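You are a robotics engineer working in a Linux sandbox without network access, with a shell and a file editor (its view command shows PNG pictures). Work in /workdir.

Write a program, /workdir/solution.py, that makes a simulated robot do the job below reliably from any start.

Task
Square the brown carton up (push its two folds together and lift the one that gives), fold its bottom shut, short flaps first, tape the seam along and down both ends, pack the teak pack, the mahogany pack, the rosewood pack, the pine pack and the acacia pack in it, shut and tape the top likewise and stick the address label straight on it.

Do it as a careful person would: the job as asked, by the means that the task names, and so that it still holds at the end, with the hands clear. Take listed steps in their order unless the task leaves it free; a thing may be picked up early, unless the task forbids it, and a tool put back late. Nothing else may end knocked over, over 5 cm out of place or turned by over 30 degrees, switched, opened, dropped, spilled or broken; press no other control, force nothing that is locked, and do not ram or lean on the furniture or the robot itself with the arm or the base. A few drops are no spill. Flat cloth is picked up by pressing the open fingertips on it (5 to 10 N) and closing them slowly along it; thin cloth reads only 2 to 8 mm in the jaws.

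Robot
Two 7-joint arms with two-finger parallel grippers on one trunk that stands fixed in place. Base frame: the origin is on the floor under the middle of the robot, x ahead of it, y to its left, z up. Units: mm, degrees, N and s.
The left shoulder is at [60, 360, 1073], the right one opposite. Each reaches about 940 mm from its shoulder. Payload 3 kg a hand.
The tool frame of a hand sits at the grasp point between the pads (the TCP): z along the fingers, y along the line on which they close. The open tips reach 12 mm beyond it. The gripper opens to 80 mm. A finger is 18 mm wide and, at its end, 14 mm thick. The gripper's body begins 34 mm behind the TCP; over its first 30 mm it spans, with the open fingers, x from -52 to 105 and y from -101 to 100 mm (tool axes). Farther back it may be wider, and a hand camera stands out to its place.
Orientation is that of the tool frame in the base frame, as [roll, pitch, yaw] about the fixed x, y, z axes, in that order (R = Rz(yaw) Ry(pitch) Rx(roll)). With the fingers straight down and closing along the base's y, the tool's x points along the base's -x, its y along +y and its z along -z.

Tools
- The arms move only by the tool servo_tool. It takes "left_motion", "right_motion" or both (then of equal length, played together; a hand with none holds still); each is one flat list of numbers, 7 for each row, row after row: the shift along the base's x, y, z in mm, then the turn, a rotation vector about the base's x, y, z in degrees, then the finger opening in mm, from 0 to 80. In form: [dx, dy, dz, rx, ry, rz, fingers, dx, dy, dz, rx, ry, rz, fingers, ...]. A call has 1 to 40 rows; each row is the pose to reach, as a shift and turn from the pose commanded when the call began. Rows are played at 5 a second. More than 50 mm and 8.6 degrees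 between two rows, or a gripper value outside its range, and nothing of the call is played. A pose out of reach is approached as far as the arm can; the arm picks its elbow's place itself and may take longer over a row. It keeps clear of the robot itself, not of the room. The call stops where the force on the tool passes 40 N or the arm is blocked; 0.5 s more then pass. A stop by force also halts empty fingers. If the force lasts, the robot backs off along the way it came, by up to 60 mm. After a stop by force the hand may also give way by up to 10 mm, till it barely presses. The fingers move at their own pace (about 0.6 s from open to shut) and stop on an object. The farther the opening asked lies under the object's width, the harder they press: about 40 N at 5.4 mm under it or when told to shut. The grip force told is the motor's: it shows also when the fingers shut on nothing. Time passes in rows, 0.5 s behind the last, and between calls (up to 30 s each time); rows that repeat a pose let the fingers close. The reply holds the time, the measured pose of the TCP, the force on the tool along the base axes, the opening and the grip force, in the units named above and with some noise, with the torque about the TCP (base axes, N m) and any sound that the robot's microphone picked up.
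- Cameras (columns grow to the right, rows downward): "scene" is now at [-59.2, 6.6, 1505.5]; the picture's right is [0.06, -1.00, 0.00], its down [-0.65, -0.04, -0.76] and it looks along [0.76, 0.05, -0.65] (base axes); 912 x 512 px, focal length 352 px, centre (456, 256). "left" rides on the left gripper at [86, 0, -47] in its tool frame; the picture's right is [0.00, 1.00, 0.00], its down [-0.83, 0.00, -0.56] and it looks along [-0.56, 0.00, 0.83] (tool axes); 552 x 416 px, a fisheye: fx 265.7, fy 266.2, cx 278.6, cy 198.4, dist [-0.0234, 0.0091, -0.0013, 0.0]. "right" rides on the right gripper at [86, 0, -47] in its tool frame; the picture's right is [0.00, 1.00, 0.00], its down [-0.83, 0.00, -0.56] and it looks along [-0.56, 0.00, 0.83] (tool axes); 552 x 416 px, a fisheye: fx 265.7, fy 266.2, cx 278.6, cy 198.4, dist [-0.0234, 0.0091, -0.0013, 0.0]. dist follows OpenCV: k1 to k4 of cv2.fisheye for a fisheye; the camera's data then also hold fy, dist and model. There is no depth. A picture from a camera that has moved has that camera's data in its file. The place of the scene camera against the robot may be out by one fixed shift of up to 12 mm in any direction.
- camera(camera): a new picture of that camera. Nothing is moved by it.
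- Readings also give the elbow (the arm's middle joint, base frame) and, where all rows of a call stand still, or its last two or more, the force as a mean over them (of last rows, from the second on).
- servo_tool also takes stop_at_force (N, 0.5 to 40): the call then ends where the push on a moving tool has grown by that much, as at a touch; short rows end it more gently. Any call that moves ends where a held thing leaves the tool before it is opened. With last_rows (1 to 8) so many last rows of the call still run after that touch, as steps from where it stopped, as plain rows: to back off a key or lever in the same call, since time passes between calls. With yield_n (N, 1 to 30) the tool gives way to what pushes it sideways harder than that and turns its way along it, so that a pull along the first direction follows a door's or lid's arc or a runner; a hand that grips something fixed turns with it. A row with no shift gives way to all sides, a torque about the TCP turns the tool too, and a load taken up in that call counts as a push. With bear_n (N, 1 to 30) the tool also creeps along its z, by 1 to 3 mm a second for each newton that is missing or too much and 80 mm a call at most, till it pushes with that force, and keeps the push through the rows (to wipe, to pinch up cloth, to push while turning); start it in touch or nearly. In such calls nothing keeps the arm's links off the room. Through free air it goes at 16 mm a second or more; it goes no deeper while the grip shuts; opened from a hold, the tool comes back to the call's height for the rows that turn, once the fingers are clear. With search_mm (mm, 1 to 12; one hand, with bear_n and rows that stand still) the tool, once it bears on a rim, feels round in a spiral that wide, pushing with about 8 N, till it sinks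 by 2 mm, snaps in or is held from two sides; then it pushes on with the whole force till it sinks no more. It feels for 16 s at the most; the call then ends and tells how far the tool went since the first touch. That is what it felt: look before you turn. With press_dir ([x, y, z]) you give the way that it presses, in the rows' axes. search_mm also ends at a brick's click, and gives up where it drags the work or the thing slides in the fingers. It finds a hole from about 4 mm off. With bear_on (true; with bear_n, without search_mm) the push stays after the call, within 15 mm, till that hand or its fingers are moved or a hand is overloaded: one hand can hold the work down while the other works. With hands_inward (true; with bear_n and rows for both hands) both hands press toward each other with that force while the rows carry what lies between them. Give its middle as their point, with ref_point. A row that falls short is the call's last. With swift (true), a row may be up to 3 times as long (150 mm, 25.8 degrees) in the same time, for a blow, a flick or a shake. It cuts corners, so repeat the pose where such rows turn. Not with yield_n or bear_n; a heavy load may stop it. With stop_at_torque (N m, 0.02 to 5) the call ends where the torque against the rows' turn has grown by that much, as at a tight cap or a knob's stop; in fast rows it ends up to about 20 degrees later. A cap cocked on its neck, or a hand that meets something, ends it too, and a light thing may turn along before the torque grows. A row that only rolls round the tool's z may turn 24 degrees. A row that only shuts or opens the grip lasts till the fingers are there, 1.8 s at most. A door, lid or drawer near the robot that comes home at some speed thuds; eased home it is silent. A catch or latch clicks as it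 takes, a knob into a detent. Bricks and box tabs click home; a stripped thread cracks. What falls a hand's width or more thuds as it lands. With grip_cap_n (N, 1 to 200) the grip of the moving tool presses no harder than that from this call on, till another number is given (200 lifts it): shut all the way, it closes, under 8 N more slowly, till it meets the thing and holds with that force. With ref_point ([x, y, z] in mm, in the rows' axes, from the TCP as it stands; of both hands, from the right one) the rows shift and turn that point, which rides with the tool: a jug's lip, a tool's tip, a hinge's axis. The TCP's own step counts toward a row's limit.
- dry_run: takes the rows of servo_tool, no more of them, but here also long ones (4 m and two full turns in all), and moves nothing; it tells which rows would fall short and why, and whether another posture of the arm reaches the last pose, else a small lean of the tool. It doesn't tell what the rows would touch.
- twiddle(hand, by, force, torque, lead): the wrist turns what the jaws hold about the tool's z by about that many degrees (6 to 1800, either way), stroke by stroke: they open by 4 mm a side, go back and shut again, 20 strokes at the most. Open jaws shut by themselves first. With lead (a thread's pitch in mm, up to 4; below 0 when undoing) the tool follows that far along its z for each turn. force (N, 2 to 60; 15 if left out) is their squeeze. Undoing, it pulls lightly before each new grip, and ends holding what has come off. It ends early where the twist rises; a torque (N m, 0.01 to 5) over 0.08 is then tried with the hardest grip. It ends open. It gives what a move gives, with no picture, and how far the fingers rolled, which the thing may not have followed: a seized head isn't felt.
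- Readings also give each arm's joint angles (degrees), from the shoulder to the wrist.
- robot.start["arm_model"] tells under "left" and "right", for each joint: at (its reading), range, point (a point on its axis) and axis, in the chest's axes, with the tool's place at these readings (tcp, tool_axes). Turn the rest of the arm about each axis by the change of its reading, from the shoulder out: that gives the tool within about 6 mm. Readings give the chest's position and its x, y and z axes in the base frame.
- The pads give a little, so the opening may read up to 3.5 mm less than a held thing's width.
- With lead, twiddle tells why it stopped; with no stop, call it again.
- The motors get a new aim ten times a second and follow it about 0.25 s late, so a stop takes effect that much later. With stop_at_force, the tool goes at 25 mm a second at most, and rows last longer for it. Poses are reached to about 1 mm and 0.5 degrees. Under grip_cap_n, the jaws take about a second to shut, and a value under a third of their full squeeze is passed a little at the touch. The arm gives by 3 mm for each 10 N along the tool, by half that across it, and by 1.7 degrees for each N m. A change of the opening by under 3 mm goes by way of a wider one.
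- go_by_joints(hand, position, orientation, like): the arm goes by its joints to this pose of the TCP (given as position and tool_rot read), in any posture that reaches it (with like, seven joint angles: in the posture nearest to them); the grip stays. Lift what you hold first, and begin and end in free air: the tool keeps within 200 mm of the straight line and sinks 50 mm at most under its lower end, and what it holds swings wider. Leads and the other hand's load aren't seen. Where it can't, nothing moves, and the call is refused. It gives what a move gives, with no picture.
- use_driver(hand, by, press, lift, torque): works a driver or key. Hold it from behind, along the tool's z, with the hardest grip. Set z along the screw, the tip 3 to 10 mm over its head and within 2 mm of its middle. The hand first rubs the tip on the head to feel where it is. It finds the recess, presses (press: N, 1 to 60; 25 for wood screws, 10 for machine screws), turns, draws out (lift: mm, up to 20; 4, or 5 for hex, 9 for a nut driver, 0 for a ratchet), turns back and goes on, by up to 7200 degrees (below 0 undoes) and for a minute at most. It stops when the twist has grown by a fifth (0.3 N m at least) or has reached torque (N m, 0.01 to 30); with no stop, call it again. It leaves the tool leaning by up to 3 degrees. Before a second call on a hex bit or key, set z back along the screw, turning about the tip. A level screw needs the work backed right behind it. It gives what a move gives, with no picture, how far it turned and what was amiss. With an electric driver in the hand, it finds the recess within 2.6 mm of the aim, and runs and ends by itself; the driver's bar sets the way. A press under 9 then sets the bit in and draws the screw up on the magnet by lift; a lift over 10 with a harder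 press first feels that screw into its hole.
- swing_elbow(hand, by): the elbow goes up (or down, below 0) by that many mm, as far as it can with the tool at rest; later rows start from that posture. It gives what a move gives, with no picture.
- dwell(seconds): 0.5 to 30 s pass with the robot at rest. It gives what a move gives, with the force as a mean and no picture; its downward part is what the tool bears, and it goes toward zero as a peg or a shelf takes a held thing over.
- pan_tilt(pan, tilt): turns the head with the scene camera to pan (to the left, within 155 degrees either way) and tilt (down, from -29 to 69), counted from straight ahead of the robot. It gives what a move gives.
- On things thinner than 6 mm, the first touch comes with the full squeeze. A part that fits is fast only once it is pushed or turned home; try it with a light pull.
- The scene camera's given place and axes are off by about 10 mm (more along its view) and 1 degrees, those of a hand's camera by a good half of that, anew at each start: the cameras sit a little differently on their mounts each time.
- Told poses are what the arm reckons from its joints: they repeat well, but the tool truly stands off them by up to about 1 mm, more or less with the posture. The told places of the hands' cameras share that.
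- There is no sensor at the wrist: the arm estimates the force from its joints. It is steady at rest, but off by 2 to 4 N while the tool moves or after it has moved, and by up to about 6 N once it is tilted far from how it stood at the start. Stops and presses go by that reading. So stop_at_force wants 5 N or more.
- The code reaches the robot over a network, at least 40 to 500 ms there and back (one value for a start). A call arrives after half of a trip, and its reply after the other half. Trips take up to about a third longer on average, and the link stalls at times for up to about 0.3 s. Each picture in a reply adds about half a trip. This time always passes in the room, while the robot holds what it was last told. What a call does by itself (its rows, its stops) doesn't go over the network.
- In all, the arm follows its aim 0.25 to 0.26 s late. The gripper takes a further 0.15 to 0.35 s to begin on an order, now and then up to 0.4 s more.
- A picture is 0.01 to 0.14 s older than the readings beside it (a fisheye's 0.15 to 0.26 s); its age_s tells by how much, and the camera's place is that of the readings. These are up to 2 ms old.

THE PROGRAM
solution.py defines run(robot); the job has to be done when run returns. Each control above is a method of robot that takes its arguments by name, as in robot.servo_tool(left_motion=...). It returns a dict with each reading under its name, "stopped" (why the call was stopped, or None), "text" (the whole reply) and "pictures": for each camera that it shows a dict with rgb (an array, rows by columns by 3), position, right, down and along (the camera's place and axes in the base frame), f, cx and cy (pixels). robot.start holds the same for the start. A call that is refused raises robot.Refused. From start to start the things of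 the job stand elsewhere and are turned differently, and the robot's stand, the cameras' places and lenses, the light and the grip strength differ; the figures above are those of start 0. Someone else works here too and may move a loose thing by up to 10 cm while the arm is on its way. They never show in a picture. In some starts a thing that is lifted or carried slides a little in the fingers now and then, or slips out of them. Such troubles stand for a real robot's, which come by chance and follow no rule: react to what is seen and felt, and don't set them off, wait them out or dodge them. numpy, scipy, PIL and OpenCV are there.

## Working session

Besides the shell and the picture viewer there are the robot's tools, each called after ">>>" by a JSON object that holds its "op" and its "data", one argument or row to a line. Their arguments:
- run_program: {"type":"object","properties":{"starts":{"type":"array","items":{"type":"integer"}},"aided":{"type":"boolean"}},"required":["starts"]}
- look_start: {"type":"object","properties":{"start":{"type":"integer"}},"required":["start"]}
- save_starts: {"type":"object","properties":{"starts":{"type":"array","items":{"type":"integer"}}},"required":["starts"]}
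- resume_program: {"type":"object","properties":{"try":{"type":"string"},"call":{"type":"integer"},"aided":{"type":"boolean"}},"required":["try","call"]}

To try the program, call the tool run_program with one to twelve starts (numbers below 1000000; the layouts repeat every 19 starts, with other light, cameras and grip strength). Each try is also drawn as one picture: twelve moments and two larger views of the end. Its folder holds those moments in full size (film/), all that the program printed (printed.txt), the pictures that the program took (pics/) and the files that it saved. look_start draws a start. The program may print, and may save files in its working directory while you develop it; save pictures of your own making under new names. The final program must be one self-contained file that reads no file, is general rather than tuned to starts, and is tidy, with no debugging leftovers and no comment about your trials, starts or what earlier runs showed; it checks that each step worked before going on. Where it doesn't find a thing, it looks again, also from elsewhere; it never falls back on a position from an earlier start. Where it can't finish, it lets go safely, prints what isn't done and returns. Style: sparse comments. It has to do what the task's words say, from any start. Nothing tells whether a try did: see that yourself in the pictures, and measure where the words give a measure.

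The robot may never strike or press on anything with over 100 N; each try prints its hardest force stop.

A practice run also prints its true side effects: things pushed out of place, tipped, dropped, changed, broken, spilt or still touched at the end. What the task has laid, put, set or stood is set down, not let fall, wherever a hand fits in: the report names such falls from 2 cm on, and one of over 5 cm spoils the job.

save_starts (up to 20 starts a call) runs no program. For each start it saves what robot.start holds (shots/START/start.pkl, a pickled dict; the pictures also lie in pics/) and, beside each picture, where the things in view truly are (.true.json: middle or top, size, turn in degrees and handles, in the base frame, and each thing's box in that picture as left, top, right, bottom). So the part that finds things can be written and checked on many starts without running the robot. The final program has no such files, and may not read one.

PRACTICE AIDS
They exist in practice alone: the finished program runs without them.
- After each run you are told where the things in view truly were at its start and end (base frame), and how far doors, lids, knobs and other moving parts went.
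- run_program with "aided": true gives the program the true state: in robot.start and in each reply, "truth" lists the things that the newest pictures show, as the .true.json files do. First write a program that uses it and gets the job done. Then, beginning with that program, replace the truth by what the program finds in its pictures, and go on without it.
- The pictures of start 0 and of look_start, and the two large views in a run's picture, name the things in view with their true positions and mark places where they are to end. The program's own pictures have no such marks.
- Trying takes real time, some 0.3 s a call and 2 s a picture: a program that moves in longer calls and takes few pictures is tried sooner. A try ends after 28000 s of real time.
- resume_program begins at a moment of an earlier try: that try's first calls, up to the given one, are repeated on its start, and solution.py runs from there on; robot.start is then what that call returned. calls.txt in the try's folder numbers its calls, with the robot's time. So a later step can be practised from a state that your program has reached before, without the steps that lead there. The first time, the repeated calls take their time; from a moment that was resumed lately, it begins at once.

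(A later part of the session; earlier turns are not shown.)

```bash
cd /workdir; python3 -c "
import json
for s in range(19):
    d={}
    for c in ['scene','left','right']:
        for t in json.load(open(f'shots/{s}/pics/000_{c}.true.json'))['things']: d[t['name']]=t
    print('==',s)
    for n,t in d.items():
        t.pop('box',None); t.pop('name')
        if 'flap' in n and 'back bottom' not in n: continue
        print('  ',n,{k:v for k,v in t.items() if k not in ('tilt','moves','shut_open','handles')})
"; python3 -c "
import cv2,scipy,numpy,PIL;print(cv2.__version__,scipy.__version__,numpy.__version__)
import matplotlib"; which gcc g++; python3 -c "import mujoco"
```

```text
== 0
   brown carton {'centre': [724.0, 95.0, 742.0], 'size': [240.0, 101.0, 4.0], 'yaw': -101.0, 'foot_top_z': [740.0, 743.0]}
   teak pack {'centre': [670.0, 475.0, 754.0], 'size': [96.0, 46.0, 28.0], 'yaw': -128.0, 'foot_top_z': [740.0, 768.0]}
   brown carton inside {'top': [681.0, 104.0, 828.0], 'size': [228.0, 158.0], 'yaw': -101.0}
   mahogany pack {'centre': [655.0, 333.0, 754.0], 'size': [96.0, 46.0, 28.0], 'yaw': -122.0, 'foot_top_z': [740.0, 768.0]}
   rosewood pack {'centre': [792.0, 330.0, 754.0], 'size': [96.0, 46.0, 28.0], 'yaw': -28.0, 'foot_top_z': [740.0, 768.0]}
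   pine pack {'centre': [915.0, 256.0, 754.0], 'size': [96.0, 46.0, 28.0], 'yaw': -137.0, 'foot_top_z': [740.0, 768.0]}
   acacia pack {'centre': [804.0, 466.0, 754.0], 'size': [96.0, 46.0, 28.0], 'yaw': 158.0, 'foot_top_z': [740.0, 768.0]}
   address label {'centre': [842.0, -448.0, 815.0], 'size': [76.0, 114.0, 0.0], 'yaw': -98.0, 'foot_top_z': [814.0, 816.0]}
   brown carton back bottom flap {'centre': [600.0, -54.0, 752.0], 'axis': [-0.19, -0.98, 0.0], 'pivot': [643.0, -62.0, 752.0], 'now': 0.0}
   brown carton back wall {'centre': [693.0, -72.0, 752.0], 'axis': [-0.98, 0.19, 0.0], 'pivot': [670.0, -189.0, 750.0], 'now': 178.0}
== 1
   brown carton {'centre': [659.0, 211.0, 742.0], 'size': [240.0, 101.0, 4.0], 'yaw': -75.0, 'foot_top_z': [740.0, 743.0]}
   teak pack {'centre': [600.0, 557.0, 754.0], 'size': [96.0, 46.0, 28.0], 'yaw': -100.0, 'foot_top_z': [740.0, 768.0]}
   brown carton inside {'top': [616.0, 199.0, 828.0], 'size': [228.0, 158.0], 'yaw': -75.0}
   mahogany pack {'centre': [616.0, 440.0, 754.0], 'size': [96.0, 46.0, 28.0], 'yaw': 13.0, 'foot_top_z': [740.0, 768.0]}
   rosewood pack {'centre': [752.0, 439.0, 754.0], 'size': [96.0, 46.0, 28.0], 'yaw': -128.0, 'foot_top_z': [740.0, 768.0]}
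   pine pack {'centre': [943.0, 470.0, 754.0], 'size': [96.0, 46.0, 28.0], 'yaw': -6.0, 'foot_top_z': [740.0, 768.0]}
   acacia pack {'centre': [826.0, 591.0, 754.0], 'size': [96.0, 46.0, 28.0], 'yaw': -131.0, 'foot_top_z': [740.0, 768.0]}
   address label {'centre': [768.0, -362.0, 815.0], 'size': [76.0, 114.0, 0.0], 'yaw': -61.0, 'foot_top_z': [814.0, 816.0]}
   brown carton back bottom flap {'centre': [611.0, 23.0, 752.0], 'axis': [0.25, -0.97, 0.0], 'pivot': [653.0, 33.0, 752.0], 'now': 0.0}
   brown carton back wall {'centre': [702.0, 46.0, 752.0], 'axis': [-0.97, -0.25, 0.0], 'pivot': [732.0, -70.0, 750.0], 'now': 178.0}
   red tape gun {'centre': [811.0, -135.0, 769.0], 'size': [307.0, 125.0, 58.0], 'yaw': 2.0, 'foot_top_z': [740.0, 798.0]}
   brown carton left wall {'centre': [650.0, 245.0, 749.0], 'axis': [-0.97, -0.25, 0.0], 'pivot': [672.0, 162.0, 750.0], 'now': 2.0}
== 2
   brown carton {'centre': [722.0, 126.0, 742.0], 'size': [240.0, 101.0, 4.0], 'yaw': -96.0, 'foot_top_z': [740.0, 743.0]}
   teak pack {'centre': [594.0, 321.0, 754.0], 'size': [96.0, 46.0, 28.0], 'yaw': 5.0, 'foot_top_z': [740.0, 768.0]}
   brown carton inside {'top': [678.0, 131.0, 828.0], 'size': [228.0, 158.0], 'yaw': -96.0}
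   mahogany pack {'centre': [711.0, 325.0, 754.0], 'size': [96.0, 46.0, 28.0], 'yaw': 96.0, 'foot_top_z': [740.0, 768.0]}
   rosewood pack {'centre': [800.0, 383.0, 754.0], 'size': [96.0, 46.0, 28.0], 'yaw': 102.0, 'foot_top_z': [740.0, 768.0]}
   pine pack {'centre': [903.0, 399.0, 754.0], 'size': [96.0, 46.0, 28.0], 'yaw': -100.0, 'foot_top_z': [740.0, 768.0]}
   acacia pack {'centre': [626.0, 454.0, 754.0], 'size': [96.0, 46.0, 28.0], 'yaw': 85.0, 'foot_top_z': [740.0, 768.0]}
   address label {'centre': [669.0, -447.0, 815.0], 'size': [76.0, 114.0, 0.0], 'yaw': -70.0, 'foot_top_z': [814.0, 816.0]}
   brown carton back bottom flap {'centre': [611.0, -32.0, 752.0], 'axis': [-0.11, -0.99, 0.0], 'pivot': [654.0, -37.0, 752.0], 'now': 0.0}
   brown carton left wall {'centre': [726.0, 161.0, 749.0], 'axis': [-0.99, 0.11, 0.0], 'pivot': [717.0, 77.0, 750.0], 'now': 2.0}
   brown carton back wall {'centre': [704.0, -42.0, 752.0], 'axis': [-0.99, 0.11, 0.0], 'pivot': [691.0, -162.0, 750.0], 'now': 178.0}
== 3
   teak pack {'centre': [639.0, 352.0, 754.0], 'size': [96.0, 46.0, 28.0], 'yaw': -6.0, 'foot_top_z': [740.0, 768.0]}
   brown carton inside {'top': [678.0, 110.0, 828.0], 'size': [228.0, 158.0], 'yaw': -94.0}
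   mahogany pack {'centre': [659.0, 476.0, 754.0], 'size': [96.0, 46.0, 28.0], 'yaw': -8.0, 'foot_top_z': [740.0, 768.0]}
   rosewood pack {'centre': [923.0, 191.0, 754.0], 'size': [96.0, 46.0, 28.0], 'yaw': -125.0, 'foot_top_z': [740.0, 768.0]}
   pine pack {'centre': [894.0, 432.0, 754.0], 'size': [96.0, 46.0, 28.0], 'yaw': 85.0, 'foot_top_z': [740.0, 768.0]}
   acacia pack {'centre': [755.0, 384.0, 754.0], 'size': [96.0, 46.0, 28.0], 'yaw': 93.0, 'foot_top_z': [740.0, 768.0]}
   address label {'centre': [638.0, -445.0, 815.0], 'size': [76.0, 114.0, 0.0], 'yaw': -101.0, 'foot_top_z': [814.0, 816.0]}
   brown carton back bottom flap {'centre': [616.0, -55.0, 752.0], 'axis': [-0.07, -1.0, 0.0], 'pivot': [659.0, -59.0, 752.0], 'now': 0.0}
   brown carton back wall {'centre': [710.0, -62.0, 752.0], 'axis': [-1.0, 0.07, 0.0], 'pivot': [701.0, -182.0, 750.0], 'now': 178.0}
   brown carton left wall {'centre': [725.0, 142.0, 749.0], 'axis': [-1.0, 0.07, 0.0], 'pivot': [719.0, 57.0, 750.0], 'now': 2.0}
== 4
   teak pack {'centre': [635.0, 435.0, 754.0], 'size': [96.0, 46.0, 28.0], 'yaw': -131.0, 'foot_top_z': [740.0, 768.0]}
   brown carton inside {'top': [676.0, 36.0, 828.0], 'size': [228.0, 158.0], 'yaw': -106.0}
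   mahogany pack {'centre': [619.0, 256.0, 754.0], 'size': [96.0, 46.0, 28.0], 'yaw': 59.0, 'foot_top_z': [740.0, 768.0]}
   rosewood pack {'centre': [776.0, 222.0, 754.0], 'size': [96.0, 46.0, 28.0], 'yaw': 5.0, 'foot_top_z': [740.0, 768.0]}
   pine pack {'centre': [868.0, 345.0, 754.0], 'size': [96.0, 46.0, 28.0], 'yaw': 70.0, 'foot_top_z': [740.0, 768.0]}
   acacia pack {'centre': [741.0, 386.0, 754.0], 'size': [96.0, 46.0, 28.0], 'yaw': 91.0, 'foot_top_z': [740.0, 768.0]}
   address label {'centre': [762.0, -547.0, 815.0], 'size': [76.0, 114.0, 0.0], 'yaw': -122.0, 'foot_top_z': [814.0, 816.0]}
   brown carton back bottom flap {'centre': [581.0, -113.0, 752.0], 'axis': [-0.28, -0.96, 0.0], 'pivot': [622.0, -125.0, 752.0], 'now': 0.0}
   brown carton back wall {'centre': [671.0, -140.0, 752.0], 'axis': [-0.96, 0.28, 0.0], 'pivot': [637.0, -255.0, 750.0], 'now': 178.0}
== 5
   brown carton {'centre': [730.0, 65.0, 742.0], 'size': [240.0, 101.0, 4.0], 'yaw': -90.0, 'foot_top_z': [740.0, 743.0]}
   teak pack {'centre': [605.0, 280.0, 754.0], 'size': [96.0, 46.0, 28.0], 'yaw': -86.0, 'foot_top_z': [740.0, 768.0]}
   brown carton inside {'top': [685.0, 65.0, 828.0], 'size': [228.0, 158.0], 'yaw': -90.0}
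   mahogany pack {'centre': [594.0, 399.0, 754.0], 'size': [96.0, 46.0, 28.0], 'yaw': 38.0, 'foot_top_z': [740.0, 768.0]}
   rosewood pack {'centre': [734.0, 265.0, 754.0], 'size': [96.0, 46.0, 28.0], 'yaw': 15.0, 'foot_top_z': [740.0, 768.0]}
   pine pack {'centre': [894.0, 352.0, 754.0], 'size': [96.0, 46.0, 28.0], 'yaw': -127.0, 'foot_top_z': [740.0, 768.0]}
   acacia pack {'centre': [697.0, 413.0, 754.0], 'size': [96.0, 46.0, 28.0], 'yaw': -74.0, 'foot_top_z': [740.0, 768.0]}
   address label {'centre': [725.0, -465.0, 815.0], 'size': [76.0, 114.0, 0.0], 'yaw': -90.0, 'foot_top_z': [814.0, 816.0]}
   brown carton back bottom flap {'centre': [636.0, -105.0, 752.0], 'axis': [0.0, -1.0, 0.0], 'pivot': [679.0, -105.0, 752.0], 'now': 0.0}
== 6
   brown carton {'centre': [730.0, 15.0, 742.0], 'size': [240.0, 101.0, 4.0], 'yaw': -90.0, 'foot_top_z': [740.0, 743.0]}
   teak pack {'centre': [581.0, 299.0, 754.0], 'size': [96.0, 46.0, 28.0], 'yaw': 86.0, 'foot_top_z': [740.0, 768.0]}
   brown carton inside {'top': [685.0, 15.0, 828.0], 'size': [228.0, 158.0], 'yaw': -90.0}
   mahogany pack {'centre': [701.0, 301.0, 754.0], 'size': [96.0, 46.0, 28.0], 'yaw': -25.0, 'foot_top_z': [740.0, 768.0]}
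   rosewood pack {'centre': [857.0, 191.0, 754.0], 'size': [96.0, 46.0, 28.0], 'yaw': 138.0, 'foot_top_z': [740.0, 768.0]}
   pine pack {'centre': [723.0, 445.0, 754.0], 'size': [96.0, 46.0, 28.0], 'yaw': -167.0, 'foot_top_z': [740.0, 768.0]}
   acacia pack {'centre': [824.0, 328.0, 754.0], 'size': [96.0, 46.0, 28.0], 'yaw': 15.0, 'foot_top_z': [740.0, 768.0]}
   address label {'centre': [725.0, -515.0, 815.0], 'size': [76.0, 114.0, 0.0], 'yaw': -90.0, 'foot_top_z': [814.0, 816.0]}
   brown carton back bottom flap {'centre': [636.0, -155.0, 752.0], 'axis': [0.0, -1.0, 0.0], 'pivot': [679.0, -155.0, 752.0], 'now': 0.0}
   brown carton back wall {'centre': [730.0, -155.0, 752.0], 'axis': [-1.0, 0.0, 0.0], 'pivot': [730.0, -275.0, 750.0], 'now': 178.0}
   brown carton left wall {'centre': [730.0, 50.0, 749.0], 'axis': [-1.0, 0.0, 0.0], 'pivot': [730.0, -35.0, 750.0], 'now': 2.0}
   red tape gun {'centre': [744.0, -363.0, 769.0], 'size': [307.0, 125.0, 58.0], 'yaw': 5.0, 'foot_top_z': [740.0, 798.0]}
== 7
   brown carton {'centre': [670.0, 198.0, 742.0], 'size': [240.0, 101.0, 4.0], 'yaw': -69.0, 'foot_top_z': [740.0, 743.0]}
   teak pack {'centre': [601.0, 392.0, 754.0], 'size': [96.0, 46.0, 28.0], 'yaw': 168.0, 'foot_top_z': [740.0, 768.0]}
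   brown carton inside {'top': [628.0, 182.0, 828.0], 'size': [228.0, 158.0], 'yaw': -69.0}
   mahogany pack {'centre': [785.0, 446.0, 754.0], 'size': [96.0, 46.0, 28.0], 'yaw': -104.0, 'foot_top_z': [740.0, 768.0]}
   rosewood pack {'centre': [922.0, 576.0, 754.0], 'size': [96.0, 46.0, 28.0], 'yaw': 91.0, 'foot_top_z': [740.0, 768.0]}
   pine pack {'centre': [898.0, 431.0, 754.0], 'size': [96.0, 46.0, 28.0], 'yaw': 161.0, 'foot_top_z': [740.0, 768.0]}
   acacia pack {'centre': [760.0, 574.0, 754.0], 'size': [96.0, 46.0, 28.0], 'yaw': -173.0, 'foot_top_z': [740.0, 768.0]}
   address label {'centre': [803.0, -354.0, 815.0], 'size': [76.0, 114.0, 0.0], 'yaw': -91.0, 'foot_top_z': [814.0, 816.0]}
   brown carton back bottom flap {'centre': [642.0, 6.0, 752.0], 'axis': [0.35, -0.94, 0.0], 'pivot': [683.0, 21.0, 752.0], 'now': 0.0}
   brown carton back wall {'centre': [730.0, 39.0, 752.0], 'axis': [-0.94, -0.35, 0.0], 'pivot': [772.0, -73.0, 750.0], 'now': 178.0}
   red tape gun {'centre': [764.0, -197.0, 769.0], 'size': [307.0, 125.0, 58.0], 'yaw': -3.0, 'foot_top_z': [740.0, 798.0]}
   brown carton left wall {'centre': [658.0, 231.0, 749.0], 'axis': [-0.94, -0.35, 0.0], 'pivot': [688.0, 151.0, 750.0], 'now': 2.0}
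== 8
   brown carton {'centre': [675.0, 90.0, 742.0], 'size': [240.0, 101.0, 4.0], 'yaw': -89.0, 'foot_top_z': [740.0, 743.0]}
   teak pack {'centre': [782.0, 499.0, 754.0], 'size': [96.0, 46.0, 28.0], 'yaw': -179.0, 'foot_top_z': [740.0, 768.0]}
   brown carton inside {'top': [630.0, 90.0, 828.0], 'size': [228.0, 158.0], 'yaw': -89.0}
   mahogany pack {'centre': [911.0, 298.0, 754.0], 'size': [96.0, 46.0, 28.0], 'yaw': 170.0, 'foot_top_z': [740.0, 768.0]}
   rosewood pack {'centre': [922.0, 152.0, 754.0], 'size': [96.0, 46.0, 28.0], 'yaw': -118.0, 'foot_top_z': [740.0, 768.0]}
   pine pack {'centre': [615.0, 455.0, 754.0], 'size': [96.0, 46.0, 28.0], 'yaw': 81.0, 'foot_top_z': [740.0, 768.0]}
   acacia pack {'centre': [727.0, 353.0, 754.0], 'size': [96.0, 46.0, 28.0], 'yaw': 146.0, 'foot_top_z': [740.0, 768.0]}
   address label {'centre': [691.0, -468.0, 815.0], 'size': [76.0, 114.0, 0.0], 'yaw': -64.0, 'foot_top_z': [814.0, 816.0]}
   brown carton back bottom flap {'centre': [584.0, -81.0, 752.0], 'axis': [0.02, -1.0, 0.0], 'pivot': [627.0, -80.0, 752.0], 'now': 0.0}
   brown carton back wall {'centre': [678.0, -79.0, 752.0], 'axis': [-1.0, -0.02, 0.0], 'pivot': [680.0, -199.0, 750.0], 'now': 178.0}
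   brown carton left wall {'centre': [674.0, 126.0, 749.0], 'axis': [-1.0, -0.02, 0.0], 'pivot': [676.0, 41.0, 750.0], 'now': 2.0}
== 9
   brown carton {'centre': [670.0, 78.0, 742.0], 'size': [240.0, 101.0, 4.0], 'yaw': -75.0, 'foot_top_z': [740.0, 743.0]}
   teak pack {'centre': [672.0, 445.0, 754.0], 'size': [96.0, 46.0, 28.0], 'yaw': 30.0, 'foot_top_z': [740.0, 768.0]}
   brown carton inside {'top': [627.0, 66.0, 828.0], 'size': [228.0, 158.0], 'yaw': -75.0}
   mahogany pack {'centre': [612.0, 311.0, 754.0], 'size': [96.0, 46.0, 28.0], 'yaw': -68.0, 'foot_top_z': [740.0, 768.0]}
   rosewood pack {'centre': [846.0, 200.0, 754.0], 'size': [96.0, 46.0, 28.0], 'yaw': -99.0, 'foot_top_z': [740.0, 768.0]}
   pine pack {'centre': [939.0, 395.0, 754.0], 'size': [96.0, 46.0, 28.0], 'yaw': 67.0, 'foot_top_z': [740.0, 768.0]}
   acacia pack {'centre': [776.0, 380.0, 754.0], 'size': [96.0, 46.0, 28.0], 'yaw': 73.0, 'foot_top_z': [740.0, 768.0]}
   address label {'centre': [703.0, -440.0, 815.0], 'size': [76.0, 114.0, 0.0], 'yaw': -76.0, 'foot_top_z': [814.0, 816.0]}
   brown carton back bottom flap {'centre': [623.0, -111.0, 752.0], 'axis': [0.26, -0.97, 0.0], 'pivot': [665.0, -99.0, 752.0], 'now': 0.0}
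   brown carton back wall {'centre': [714.0, -86.0, 752.0], 'axis': [-0.97, -0.26, 0.0], 'pivot': [745.0, -202.0, 750.0], 'now': 178.0}
   brown carton left wall {'centre': [661.0, 112.0, 749.0], 'axis': [-0.97, -0.26, 0.0], 'pivot': [683.0, 29.0, 750.0], 'now': 2.0}
   red tape gun {'centre': [755.0, -256.0, 769.0], 'size': [307.0, 125.0, 58.0], 'yaw': -2.0, 'foot_top_z': [740.0, 798.0]}
== 10
   brown carton {'centre': [659.0, 54.0, 742.0], 'size': [240.0, 101.0, 4.0], 'yaw': -85.0, 'foot_top_z': [740.0, 743.0]}
   teak pack {'centre': [621.0, 258.0, 754.0], 'size': [96.0, 46.0, 28.0], 'yaw': 57.0, 'foot_top_z': [740.0, 768.0]}
   brown carton inside {'top': [615.0, 50.0, 828.0], 'size': [228.0, 158.0], 'yaw': -85.0}
   mahogany pack {'centre': [859.0, 233.0, 754.0], 'size': [96.0, 46.0, 28.0], 'yaw': 117.0, 'foot_top_z': [740.0, 768.0]}
   rosewood pack {'centre': [889.0, 369.0, 754.0], 'size': [96.0, 46.0, 28.0], 'yaw': 131.0, 'foot_top_z': [740.0, 768.0]}
   pine pack {'centre': [882.0, -46.0, 754.0], 'size': [96.0, 46.0, 28.0], 'yaw': 58.0, 'foot_top_z': [740.0, 768.0]}
   acacia pack {'centre': [605.0, 427.0, 754.0], 'size': [96.0, 46.0, 28.0], 'yaw': 75.0, 'foot_top_z': [740.0, 768.0]}
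   address label {'centre': [688.0, -508.0, 815.0], 'size': [76.0, 114.0, 0.0], 'yaw': -82.0, 'foot_top_z': [814.0, 816.0]}
   brown carton back bottom flap {'centre': [580.0, -123.0, 752.0], 'axis': [0.08, -1.0, 0.0], 'pivot': [623.0, -120.0, 752.0], 'now': 0.0}
   brown carton back wall {'centre': [673.0, -115.0, 752.0], 'axis': [-1.0, -0.08, 0.0], 'pivot': [683.0, -235.0, 750.0], 'now': 178.0}
   brown carton left wall {'centre': [656.0, 89.0, 749.0], 'axis': [-1.0, -0.08, 0.0], 'pivot': [663.0, 4.0, 750.0], 'now': 2.0}
   red tape gun {'centre': [807.0, -302.0, 769.0], 'size': [307.0, 125.0, 58.0], 'yaw': 20.0, 'foot_top_z': [740.0, 798.0]}
== 11
   brown carton {'centre': [719.0, -96.0, 742.0], 'size': [240.0, 101.0, 4.0], 'yaw': -110.0, 'foot_top_z': [740.0, 743.0]}
   teak pack {'centre': [910.0, 169.0, 754.0], 'size': [96.0, 46.0, 28.0], 'yaw': -152.0, 'foot_top_z': [740.0, 768.0]}
   brown carton inside {'top': [677.0, -80.0, 828.0], 'size': [228.0, 158.0], 'yaw': -110.0}
   mahogany pack {'centre': [682.0, 279.0, 754.0], 'size': [96.0, 46.0, 28.0], 'yaw': -151.0, 'foot_top_z': [740.0, 768.0]}
   rosewood pack {'centre': [745.0, 131.0, 754.0], 'size': [96.0, 46.0, 28.0], 'yaw': 154.0, 'foot_top_z': [740.0, 768.0]}
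   pine pack {'centre': [914.0, -123.0, 754.0], 'size': [96.0, 46.0, 28.0], 'yaw': -96.0, 'foot_top_z': [740.0, 768.0]}
   acacia pack {'centre': [879.0, 298.0, 754.0], 'size': [96.0, 46.0, 28.0], 'yaw': -28.0, 'foot_top_z': [740.0, 768.0]}
   address label {'centre': [661.0, -645.0, 815.0], 'size': [76.0, 114.0, 0.0], 'yaw': -74.0, 'foot_top_z': [814.0, 816.0]}
   brown carton back bottom flap {'centre': [572.0, -223.0, 752.0], 'axis': [-0.35, -0.94, 0.0], 'pivot': [613.0, -238.0, 752.0], 'now': 0.0}
   face veneer {'centre': [607.0, 704.0, 759.0], 'size': [210.0, 52.0, 3.0], 'yaw': -91.0, 'foot_top_z': [758.0, 761.0]}
   brown carton back wall {'centre': [660.0, -255.0, 752.0], 'axis': [-0.94, 0.35, 0.0], 'pivot': [618.0, -368.0, 750.0], 'now': 178.0}
   red tape gun {'centre': [749.0, -463.0, 769.0], 'size': [307.0, 125.0, 58.0], 'yaw': 2.0, 'foot_top_z': [740.0, 798.0]}
   core veneer {'centre': [689.0, 705.0, 759.0], 'size': [210.0, 52.0, 3.0], 'yaw': -89.0, 'foot_top_z': [758.0, 761.0]}
== 12
   brown carton {'centre': [679.0, 92.0, 742.0], 'size': [240.0, 101.0, 4.0], 'yaw': -92.0, 'foot_top_z': [740.0, 743.0]}
   teak pack {'centre': [598.0, 352.0, 754.0], 'size': [96.0, 46.0, 28.0], 'yaw': 39.0, 'foot_top_z': [740.0, 768.0]}
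   brown carton inside {'top': [634.0, 93.0, 828.0], 'size': [228.0, 158.0], 'yaw': -92.0}
   mahogany pack {'centre': [794.0, 278.0, 754.0], 'size': [96.0, 46.0, 28.0], 'yaw': -109.0, 'foot_top_z': [740.0, 768.0]}
   rosewood pack {'centre': [913.0, 333.0, 754.0], 'size': [96.0, 46.0, 28.0], 'yaw': 4.0, 'foot_top_z': [740.0, 768.0]}
   pine pack {'centre': [878.0, 498.0, 754.0], 'size': [96.0, 46.0, 28.0], 'yaw': 132.0, 'foot_top_z': [740.0, 768.0]}
   acacia pack {'centre': [626.0, 533.0, 754.0], 'size': [96.0, 46.0, 28.0], 'yaw': -96.0, 'foot_top_z': [740.0, 768.0]}
   address label {'centre': [746.0, -459.0, 815.0], 'size': [76.0, 114.0, 0.0], 'yaw': -83.0, 'foot_top_z': [814.0, 816.0]}
   brown carton back bottom flap {'centre': [580.0, -75.0, 752.0], 'axis': [-0.03, -1.0, 0.0], 'pivot': [623.0, -77.0, 752.0], 'now': 0.0}
   brown carton back wall {'centre': [674.0, -78.0, 752.0], 'axis': [-1.0, 0.03, 0.0], 'pivot': [670.0, -198.0, 750.0], 'now': 178.0}
   brown carton left wall {'centre': [680.0, 127.0, 749.0], 'axis': [-1.0, 0.03, 0.0], 'pivot': [677.0, 42.0, 750.0], 'now': 2.0}
== 13
   brown carton {'centre': [730.0, 215.0, 742.0], 'size': [240.0, 101.0, 4.0], 'yaw': -90.0, 'foot_top_z': [740.0, 743.0]}
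   teak pack {'centre': [592.0, 481.0, 754.0], 'size': [96.0, 46.0, 28.0], 'yaw': 45.0, 'foot_top_z': [740.0, 768.0]}
   brown carton inside {'top': [685.0, 215.0, 828.0], 'size': [228.0, 158.0], 'yaw': -90.0}
   mahogany pack {'centre': [929.0, 425.0, 754.0], 'size': [96.0, 46.0, 28.0], 'yaw': -86.0, 'foot_top_z': [740.0, 768.0]}
   rosewood pack {'centre': [718.0, 420.0, 754.0], 'size': [96.0, 46.0, 28.0], 'yaw': 122.0, 'foot_top_z': [740.0, 768.0]}
   pine pack {'centre': [942.0, 312.0, 754.0], 'size': [96.0, 46.0, 28.0], 'yaw': -87.0, 'foot_top_z': [740.0, 768.0]}
   acacia pack {'centre': [678.0, 602.0, 754.0], 'size': [96.0, 46.0, 28.0], 'yaw': -125.0, 'foot_top_z': [740.0, 768.0]}
   address label {'centre': [725.0, -315.0, 815.0], 'size': [76.0, 114.0, 0.0], 'yaw': -90.0, 'foot_top_z': [814.0, 816.0]}
   brown carton back bottom flap {'centre': [636.0, 45.0, 752.0], 'axis': [0.0, -1.0, 0.0], 'pivot': [679.0, 45.0, 752.0], 'now': 0.0}
   brown carton back wall {'centre': [730.0, 45.0, 752.0], 'axis': [-1.0, 0.0, 0.0], 'pivot': [730.0, -75.0, 750.0], 'now': 178.0}
   red tape gun {'centre': [744.0, -163.0, 769.0], 'size': [307.0, 125.0, 58.0], 'yaw': 5.0, 'foot_top_z': [740.0, 798.0]}
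   brown carton left wall {'centre': [730.0, 250.0, 749.0], 'axis': [-1.0, 0.0, 0.0], 'pivot': [730.0, 165.0, 750.0], 'now': 2.0}
   label feeder {'centre': [751.0, -315.0, 777.0], 'size': [120.0, 118.0, 75.0], 'yaw': -90.0, 'foot_top_z': [740.0, 815.0]}
== 14
   brown carton {'centre': [677.0, -6.0, 742.0], 'size': [240.0, 101.0, 4.0], 'yaw': -92.0, 'foot_top_z': [740.0, 743.0]}
   teak pack {'centre': [602.0, 220.0, 754.0], 'size': [96.0, 46.0, 28.0], 'yaw': -108.0, 'foot_top_z': [740.0, 768.0]}
   brown carton inside {'top': [632.0, -4.0, 828.0], 'size': [228.0, 158.0], 'yaw': -92.0}
   mahogany pack {'centre': [740.0, 256.0, 754.0], 'size': [96.0, 46.0, 28.0], 'yaw': -113.0, 'foot_top_z': [740.0, 768.0]}
   rosewood pack {'centre': [925.0, 171.0, 754.0], 'size': [96.0, 46.0, 28.0], 'yaw': 72.0, 'foot_top_z': [740.0, 768.0]}
   pine pack {'centre': [873.0, 297.0, 754.0], 'size': [96.0, 46.0, 28.0], 'yaw': -81.0, 'foot_top_z': [740.0, 768.0]}
   acacia pack {'centre': [746.0, 436.0, 754.0], 'size': [96.0, 46.0, 28.0], 'yaw': 116.0, 'foot_top_z': [740.0, 768.0]}
   address label {'centre': [694.0, -554.0, 815.0], 'size': [76.0, 114.0, 0.0], 'yaw': -109.0, 'foot_top_z': [814.0, 816.0]}
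   brown carton back bottom flap {'centre': [578.0, -172.0, 752.0], 'axis': [-0.03, -1.0, 0.0], 'pivot': [621.0, -174.0, 752.0], 'now': 0.0}
   brown carton back wall {'centre': [672.0, -175.0, 752.0], 'axis': [-1.0, 0.03, 0.0], 'pivot': [668.0, -295.0, 750.0], 'now': 178.0}
   brown carton left wall {'centre': [678.0, 30.0, 749.0], 'axis': [-1.0, 0.03, 0.0], 'pivot': [676.0, -55.0, 750.0], 'now': 2.0}
== 15
   brown carton {'centre': [667.0, 157.0, 742.0], 'size': [240.0, 101.0, 4.0], 'yaw': -83.0, 'foot_top_z': [740.0, 743.0]}
   teak pack {'centre': [632.0, 587.0, 754.0], 'size': [96.0, 46.0, 28.0], 'yaw': -43.0, 'foot_top_z': [740.0, 768.0]}
   brown carton inside {'top': [623.0, 152.0, 828.0], 'size': [228.0, 158.0], 'yaw': -83.0}
   mahogany pack {'centre': [608.0, 383.0, 754.0], 'size': [96.0, 46.0, 28.0], 'yaw': 141.0, 'foot_top_z': [740.0, 768.0]}
   rosewood pack {'centre': [722.0, 421.0, 754.0], 'size': [96.0, 46.0, 28.0], 'yaw': 78.0, 'foot_top_z': [740.0, 768.0]}
   pine pack {'centre': [825.0, 380.0, 754.0], 'size': [96.0, 46.0, 28.0], 'yaw': -109.0, 'foot_top_z': [740.0, 768.0]}
   acacia pack {'centre': [893.0, 241.0, 754.0], 'size': [96.0, 46.0, 28.0], 'yaw': -54.0, 'foot_top_z': [740.0, 768.0]}
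   address label {'centre': [661.0, -381.0, 815.0], 'size': [76.0, 114.0, 0.0], 'yaw': -128.0, 'foot_top_z': [814.0, 816.0]}
   brown carton back bottom flap {'centre': [595.0, -23.0, 752.0], 'axis': [0.12, -0.99, 0.0], 'pivot': [638.0, -18.0, 752.0], 'now': 0.0}
   brown carton back wall {'centre': [688.0, -11.0, 752.0], 'axis': [-0.99, -0.12, 0.0], 'pivot': [703.0, -131.0, 750.0], 'now': 178.0}
   brown carton left wall {'centre': [663.0, 192.0, 749.0], 'axis': [-0.99, -0.12, 0.0], 'pivot': [674.0, 108.0, 750.0], 'now': 2.0}
== 16
   brown carton {'centre': [678.0, 31.0, 742.0], 'size': [240.0, 101.0, 4.0], 'yaw': -99.0, 'foot_top_z': [740.0, 743.0]}
   teak pack {'centre': [574.0, 236.0, 754.0], 'size': [96.0, 46.0, 28.0], 'yaw': 117.0, 'foot_top_z': [740.0, 768.0]}
   brown carton inside {'top': [634.0, 38.0, 828.0], 'size': [228.0, 158.0], 'yaw': -99.0}
   mahogany pack {'centre': [697.0, 392.0, 754.0], 'size': [96.0, 46.0, 28.0], 'yaw': 100.0, 'foot_top_z': [740.0, 768.0]}
   rosewood pack {'centre': [833.0, 373.0, 754.0], 'size': [96.0, 46.0, 28.0], 'yaw': -97.0, 'foot_top_z': [740.0, 768.0]}
   pine pack {'centre': [895.0, 67.0, 754.0], 'size': [96.0, 46.0, 28.0], 'yaw': 66.0, 'foot_top_z': [740.0, 768.0]}
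   acacia pack {'centre': [685.0, 233.0, 754.0], 'size': [96.0, 46.0, 28.0], 'yaw': -108.0, 'foot_top_z': [740.0, 768.0]}
   address label {'centre': [848.0, -537.0, 815.0], 'size': [76.0, 114.0, 0.0], 'yaw': -100.0, 'foot_top_z': [814.0, 816.0]}
   brown carton back bottom flap {'centre': [559.0, -122.0, 752.0], 'axis': [-0.16, -0.99, 0.0], 'pivot': [601.0, -129.0, 752.0], 'now': 0.0}
   brown carton back wall {'centre': [651.0, -137.0, 752.0], 'axis': [-0.99, 0.16, 0.0], 'pivot': [633.0, -255.0, 750.0], 'now': 178.0}
   brown carton left wall {'centre': [684.0, 66.0, 749.0], 'axis': [-0.99, 0.16, 0.0], 'pivot': [670.0, -18.0, 750.0], 'now': 2.0}
   red tape gun {'centre': [746.0, -345.0, 769.0], 'size': [307.0, 125.0, 58.0], 'yaw': -10.0, 'foot_top_z': [740.0, 798.0]}
== 17
   brown carton {'centre': [730.0, 15.0, 742.0], 'size': [240.0, 101.0, 4.0], 'yaw': -90.0, 'foot_top_z': [740.0, 743.0]}
   teak pack {'centre': [595.0, 256.0, 754.0], 'size': [96.0, 46.0, 28.0], 'yaw': 167.0, 'foot_top_z': [740.0, 768.0]}
   brown carton inside {'top': [685.0, 15.0, 828.0], 'size': [228.0, 158.0], 'yaw': -90.0}
   mahogany pack {'centre': [921.0, 215.0, 754.0], 'size': [96.0, 46.0, 28.0], 'yaw': -13.0, 'foot_top_z': [740.0, 768.0]}
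   rosewood pack {'centre': [780.0, 193.0, 754.0], 'size': [96.0, 46.0, 28.0], 'yaw': -85.0, 'foot_top_z': [740.0, 768.0]}
   pine pack {'centre': [834.0, 353.0, 754.0], 'size': [96.0, 46.0, 28.0], 'yaw': 69.0, 'foot_top_z': [740.0, 768.0]}
   acacia pack {'centre': [650.0, 412.0, 754.0], 'size': [96.0, 46.0, 28.0], 'yaw': -142.0, 'foot_top_z': [740.0, 768.0]}
   address label {'centre': [725.0, -515.0, 815.0], 'size': [76.0, 114.0, 0.0], 'yaw': -90.0, 'foot_top_z': [814.0, 816.0]}
   brown carton back bottom flap {'centre': [636.0, -155.0, 752.0], 'axis': [0.0, -1.0, 0.0], 'pivot': [679.0, -155.0, 752.0], 'now': 0.0}
   brown carton back wall {'centre': [730.0, -155.0, 752.0], 'axis': [-1.0, 0.0, 0.0], 'pivot': [730.0, -275.0, 750.0], 'now': 178.0}
   brown carton left wall {'centre': [730.0, 50.0, 749.0], 'axis': [-1.0, 0.0, 0.0], 'pivot': [730.0, -35.0, 750.0], 'now': 2.0}
   red tape gun {'centre': [744.0, -363.0, 769.0], 'size': [307.0, 125.0, 58.0], 'yaw': 5.0, 'foot_top_z': [740.0, 798.0]}
== 18
   teak pack {'centre': [602.0, 391.0, 754.0], 'size': [96.0, 46.0, 28.0], 'yaw': -112.0, 'foot_top_z': [740.0, 768.0]}
   brown carton inside {'top': [664.0, 132.0, 828.0], 'size': [228.0, 158.0], 'yaw': -103.0}
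   mahogany pack {'centre': [682.0, 352.0, 754.0], 'size': [96.0, 46.0, 28.0], 'yaw': -94.0, 'foot_top_z': [740.0, 768.0]}
   rosewood pack {'centre': [773.0, 336.0, 754.0], 'size': [96.0, 46.0, 28.0], 'yaw': -80.0, 'foot_top_z': [740.0, 768.0]}
   pine pack {'centre': [910.0, 178.0, 754.0], 'size': [96.0, 46.0, 28.0], 'yaw': 85.0, 'foot_top_z': [740.0, 768.0]}
   acacia pack {'centre': [877.0, 351.0, 754.0], 'size': [96.0, 46.0, 28.0], 'yaw': 13.0, 'foot_top_z': [740.0, 768.0]}
   address label {'centre': [640.0, -434.0, 815.0], 'size': [76.0, 114.0, 0.0], 'yaw': -99.0, 'foot_top_z': [814.0, 816.0]}
   brown carton back bottom flap {'centre': [576.0, -22.0, 752.0], 'axis': [-0.23, -0.97, 0.0], 'pivot': [618.0, -32.0, 752.0], 'now': 0.0}
   brown carton back wall {'centre': [668.0, -44.0, 752.0], 'axis': [-0.97, 0.23, 0.0], 'pivot': [640.0, -161.0, 750.0], 'now': 178.0}
   red tape gun {'centre': [800.0, -272.0, 769.0], 'size': [307.0, 125.0, 58.0], 'yaw': 5.0, 'foot_top_z': [740.0, 798.0]}
   brown carton left wall {'centre': [715.0, 156.0, 749.0], 'axis': [-0.97, 0.23, 0.0], 'pivot': [696.0, 73.0, 750.0], 'now': 2.0}
4.12.0 1.16.1 2.3.5Traceback (most recent call last):
  File "<string>", line 3, in <module>
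    import matplotlib
ModuleNotFoundError: No module named 'matplotlib'
which: no gcc in (/usr/local/sbin:/usr/local/bin:/usr/sbin:/usr/bin:/sbin:/bin)
which: no g++ in (/usr/local/sbin:/usr/local/bin:/usr/sbin:/usr/bin:/sbin:/bin)
```

```bash
cd /workdir; python3 -c "
from PIL import Image
W=Image.new('RGB',(1800,1400))
for i,s in enumerate(range(6)):
    im=Image.open(f'shots/{s}/pics/000_scene.png').crop((230,110,680,343)).resize((900,466),Image.LANCZOS)
    W.paste(im,((i%2)*900,(i//2)*466))
W.save('pics/m0.png')
"
```

```text
(no output)
```

View /workdir/pics/m0.png

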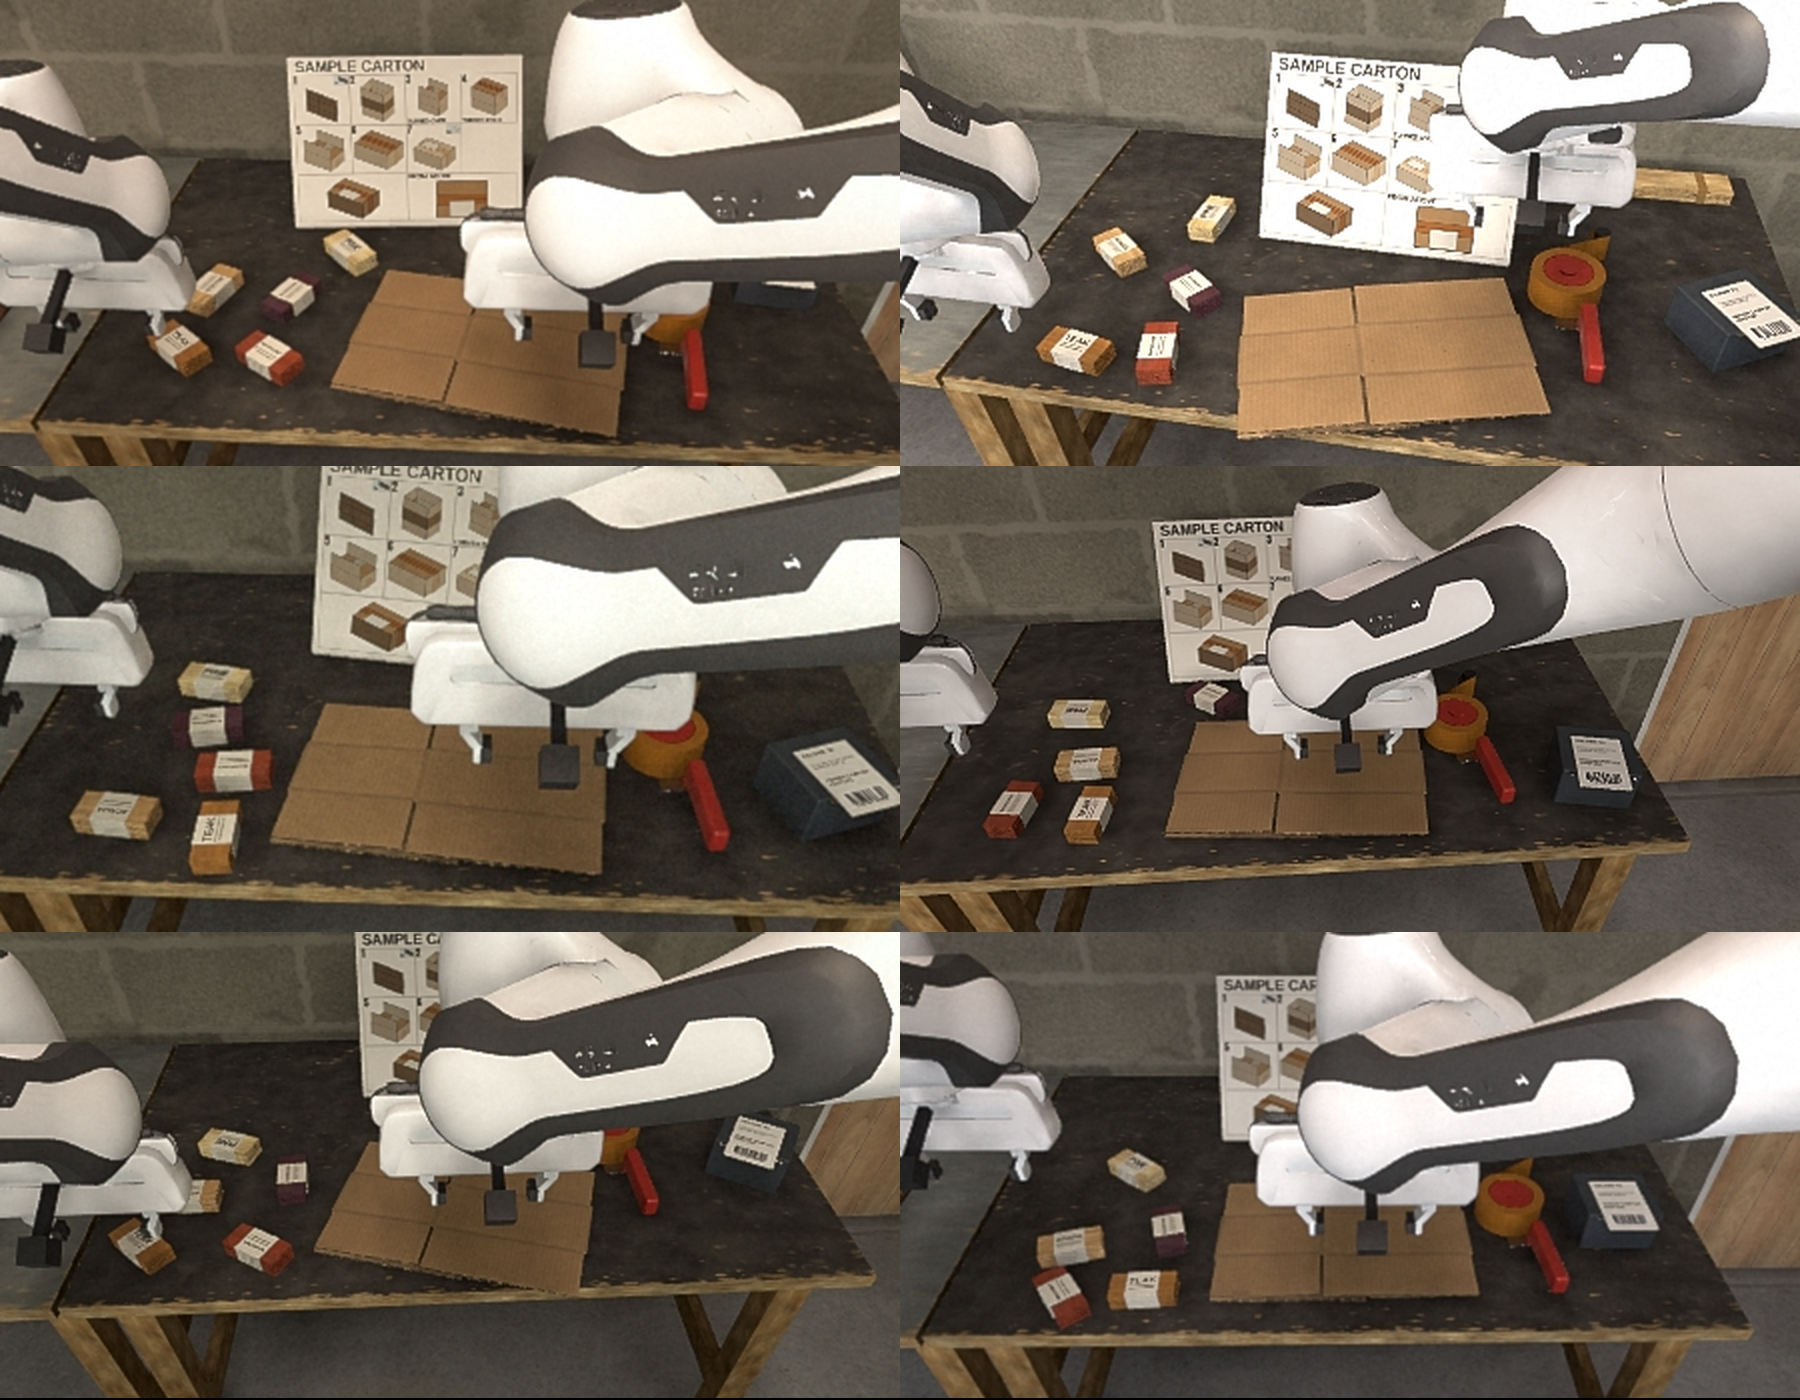

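>>> {"op": "look_start", "data": {
  "start": 6
}}

```text
time: 0.0
left_position: [458.7, 343.9, 1014.6]
left_tool_rot: [179.9, 0.1, 179.8]
left_contact_force: [0.0, 0.0, 0.0]
left_torque: [0.0, 0.0, 0.0]
left_finger_gap: 80.0
left_grip_force: 0.2
left_joint angles: [2.2, -21.7, 0.2, 150.4, -0.1, 51.2, 2.2]
left_elbow: [19.9, 360.9, 1396.9]
right_position: [628.9, -139.7, 999.5]
right_tool_rot: [-180.0, 0.0, -180.0]
right_contact_force: [0.0, 0.0, 0.0]
right_torque: [0.0, 0.0, 0.0]
right_finger_gap: 80.0
right_grip_force: 0.0
right_joint angles: [16.2, 14.7, 5.3, 110.2, -1.6, 55.2, 22.2]
right_elbow: [211.0, -308.0, 1357.9]
chest position: [0.1, 0.0, 1073.1]
chest axes: [[1.0, 0.0, 0.0], [0.0, 1.0, 0.0], [0.0, 0.0, 1.0]]
head pan, tilt: [-1.4, 44.6]
pictures: runs/002_start6/pics/000_scene.png, runs/002_start6/pics/000_right.png, runs/002_start6/pics/000_left.png
```

```bash
cd /workdir/dev && sed -i 's/A(860,-110,850)/A(830,-110,850)/; s/A(860,30,850)/A(830,30,850)/' e1.py && cat lib0.py e1.py > ../solution.py
```

```text
(no output)
```

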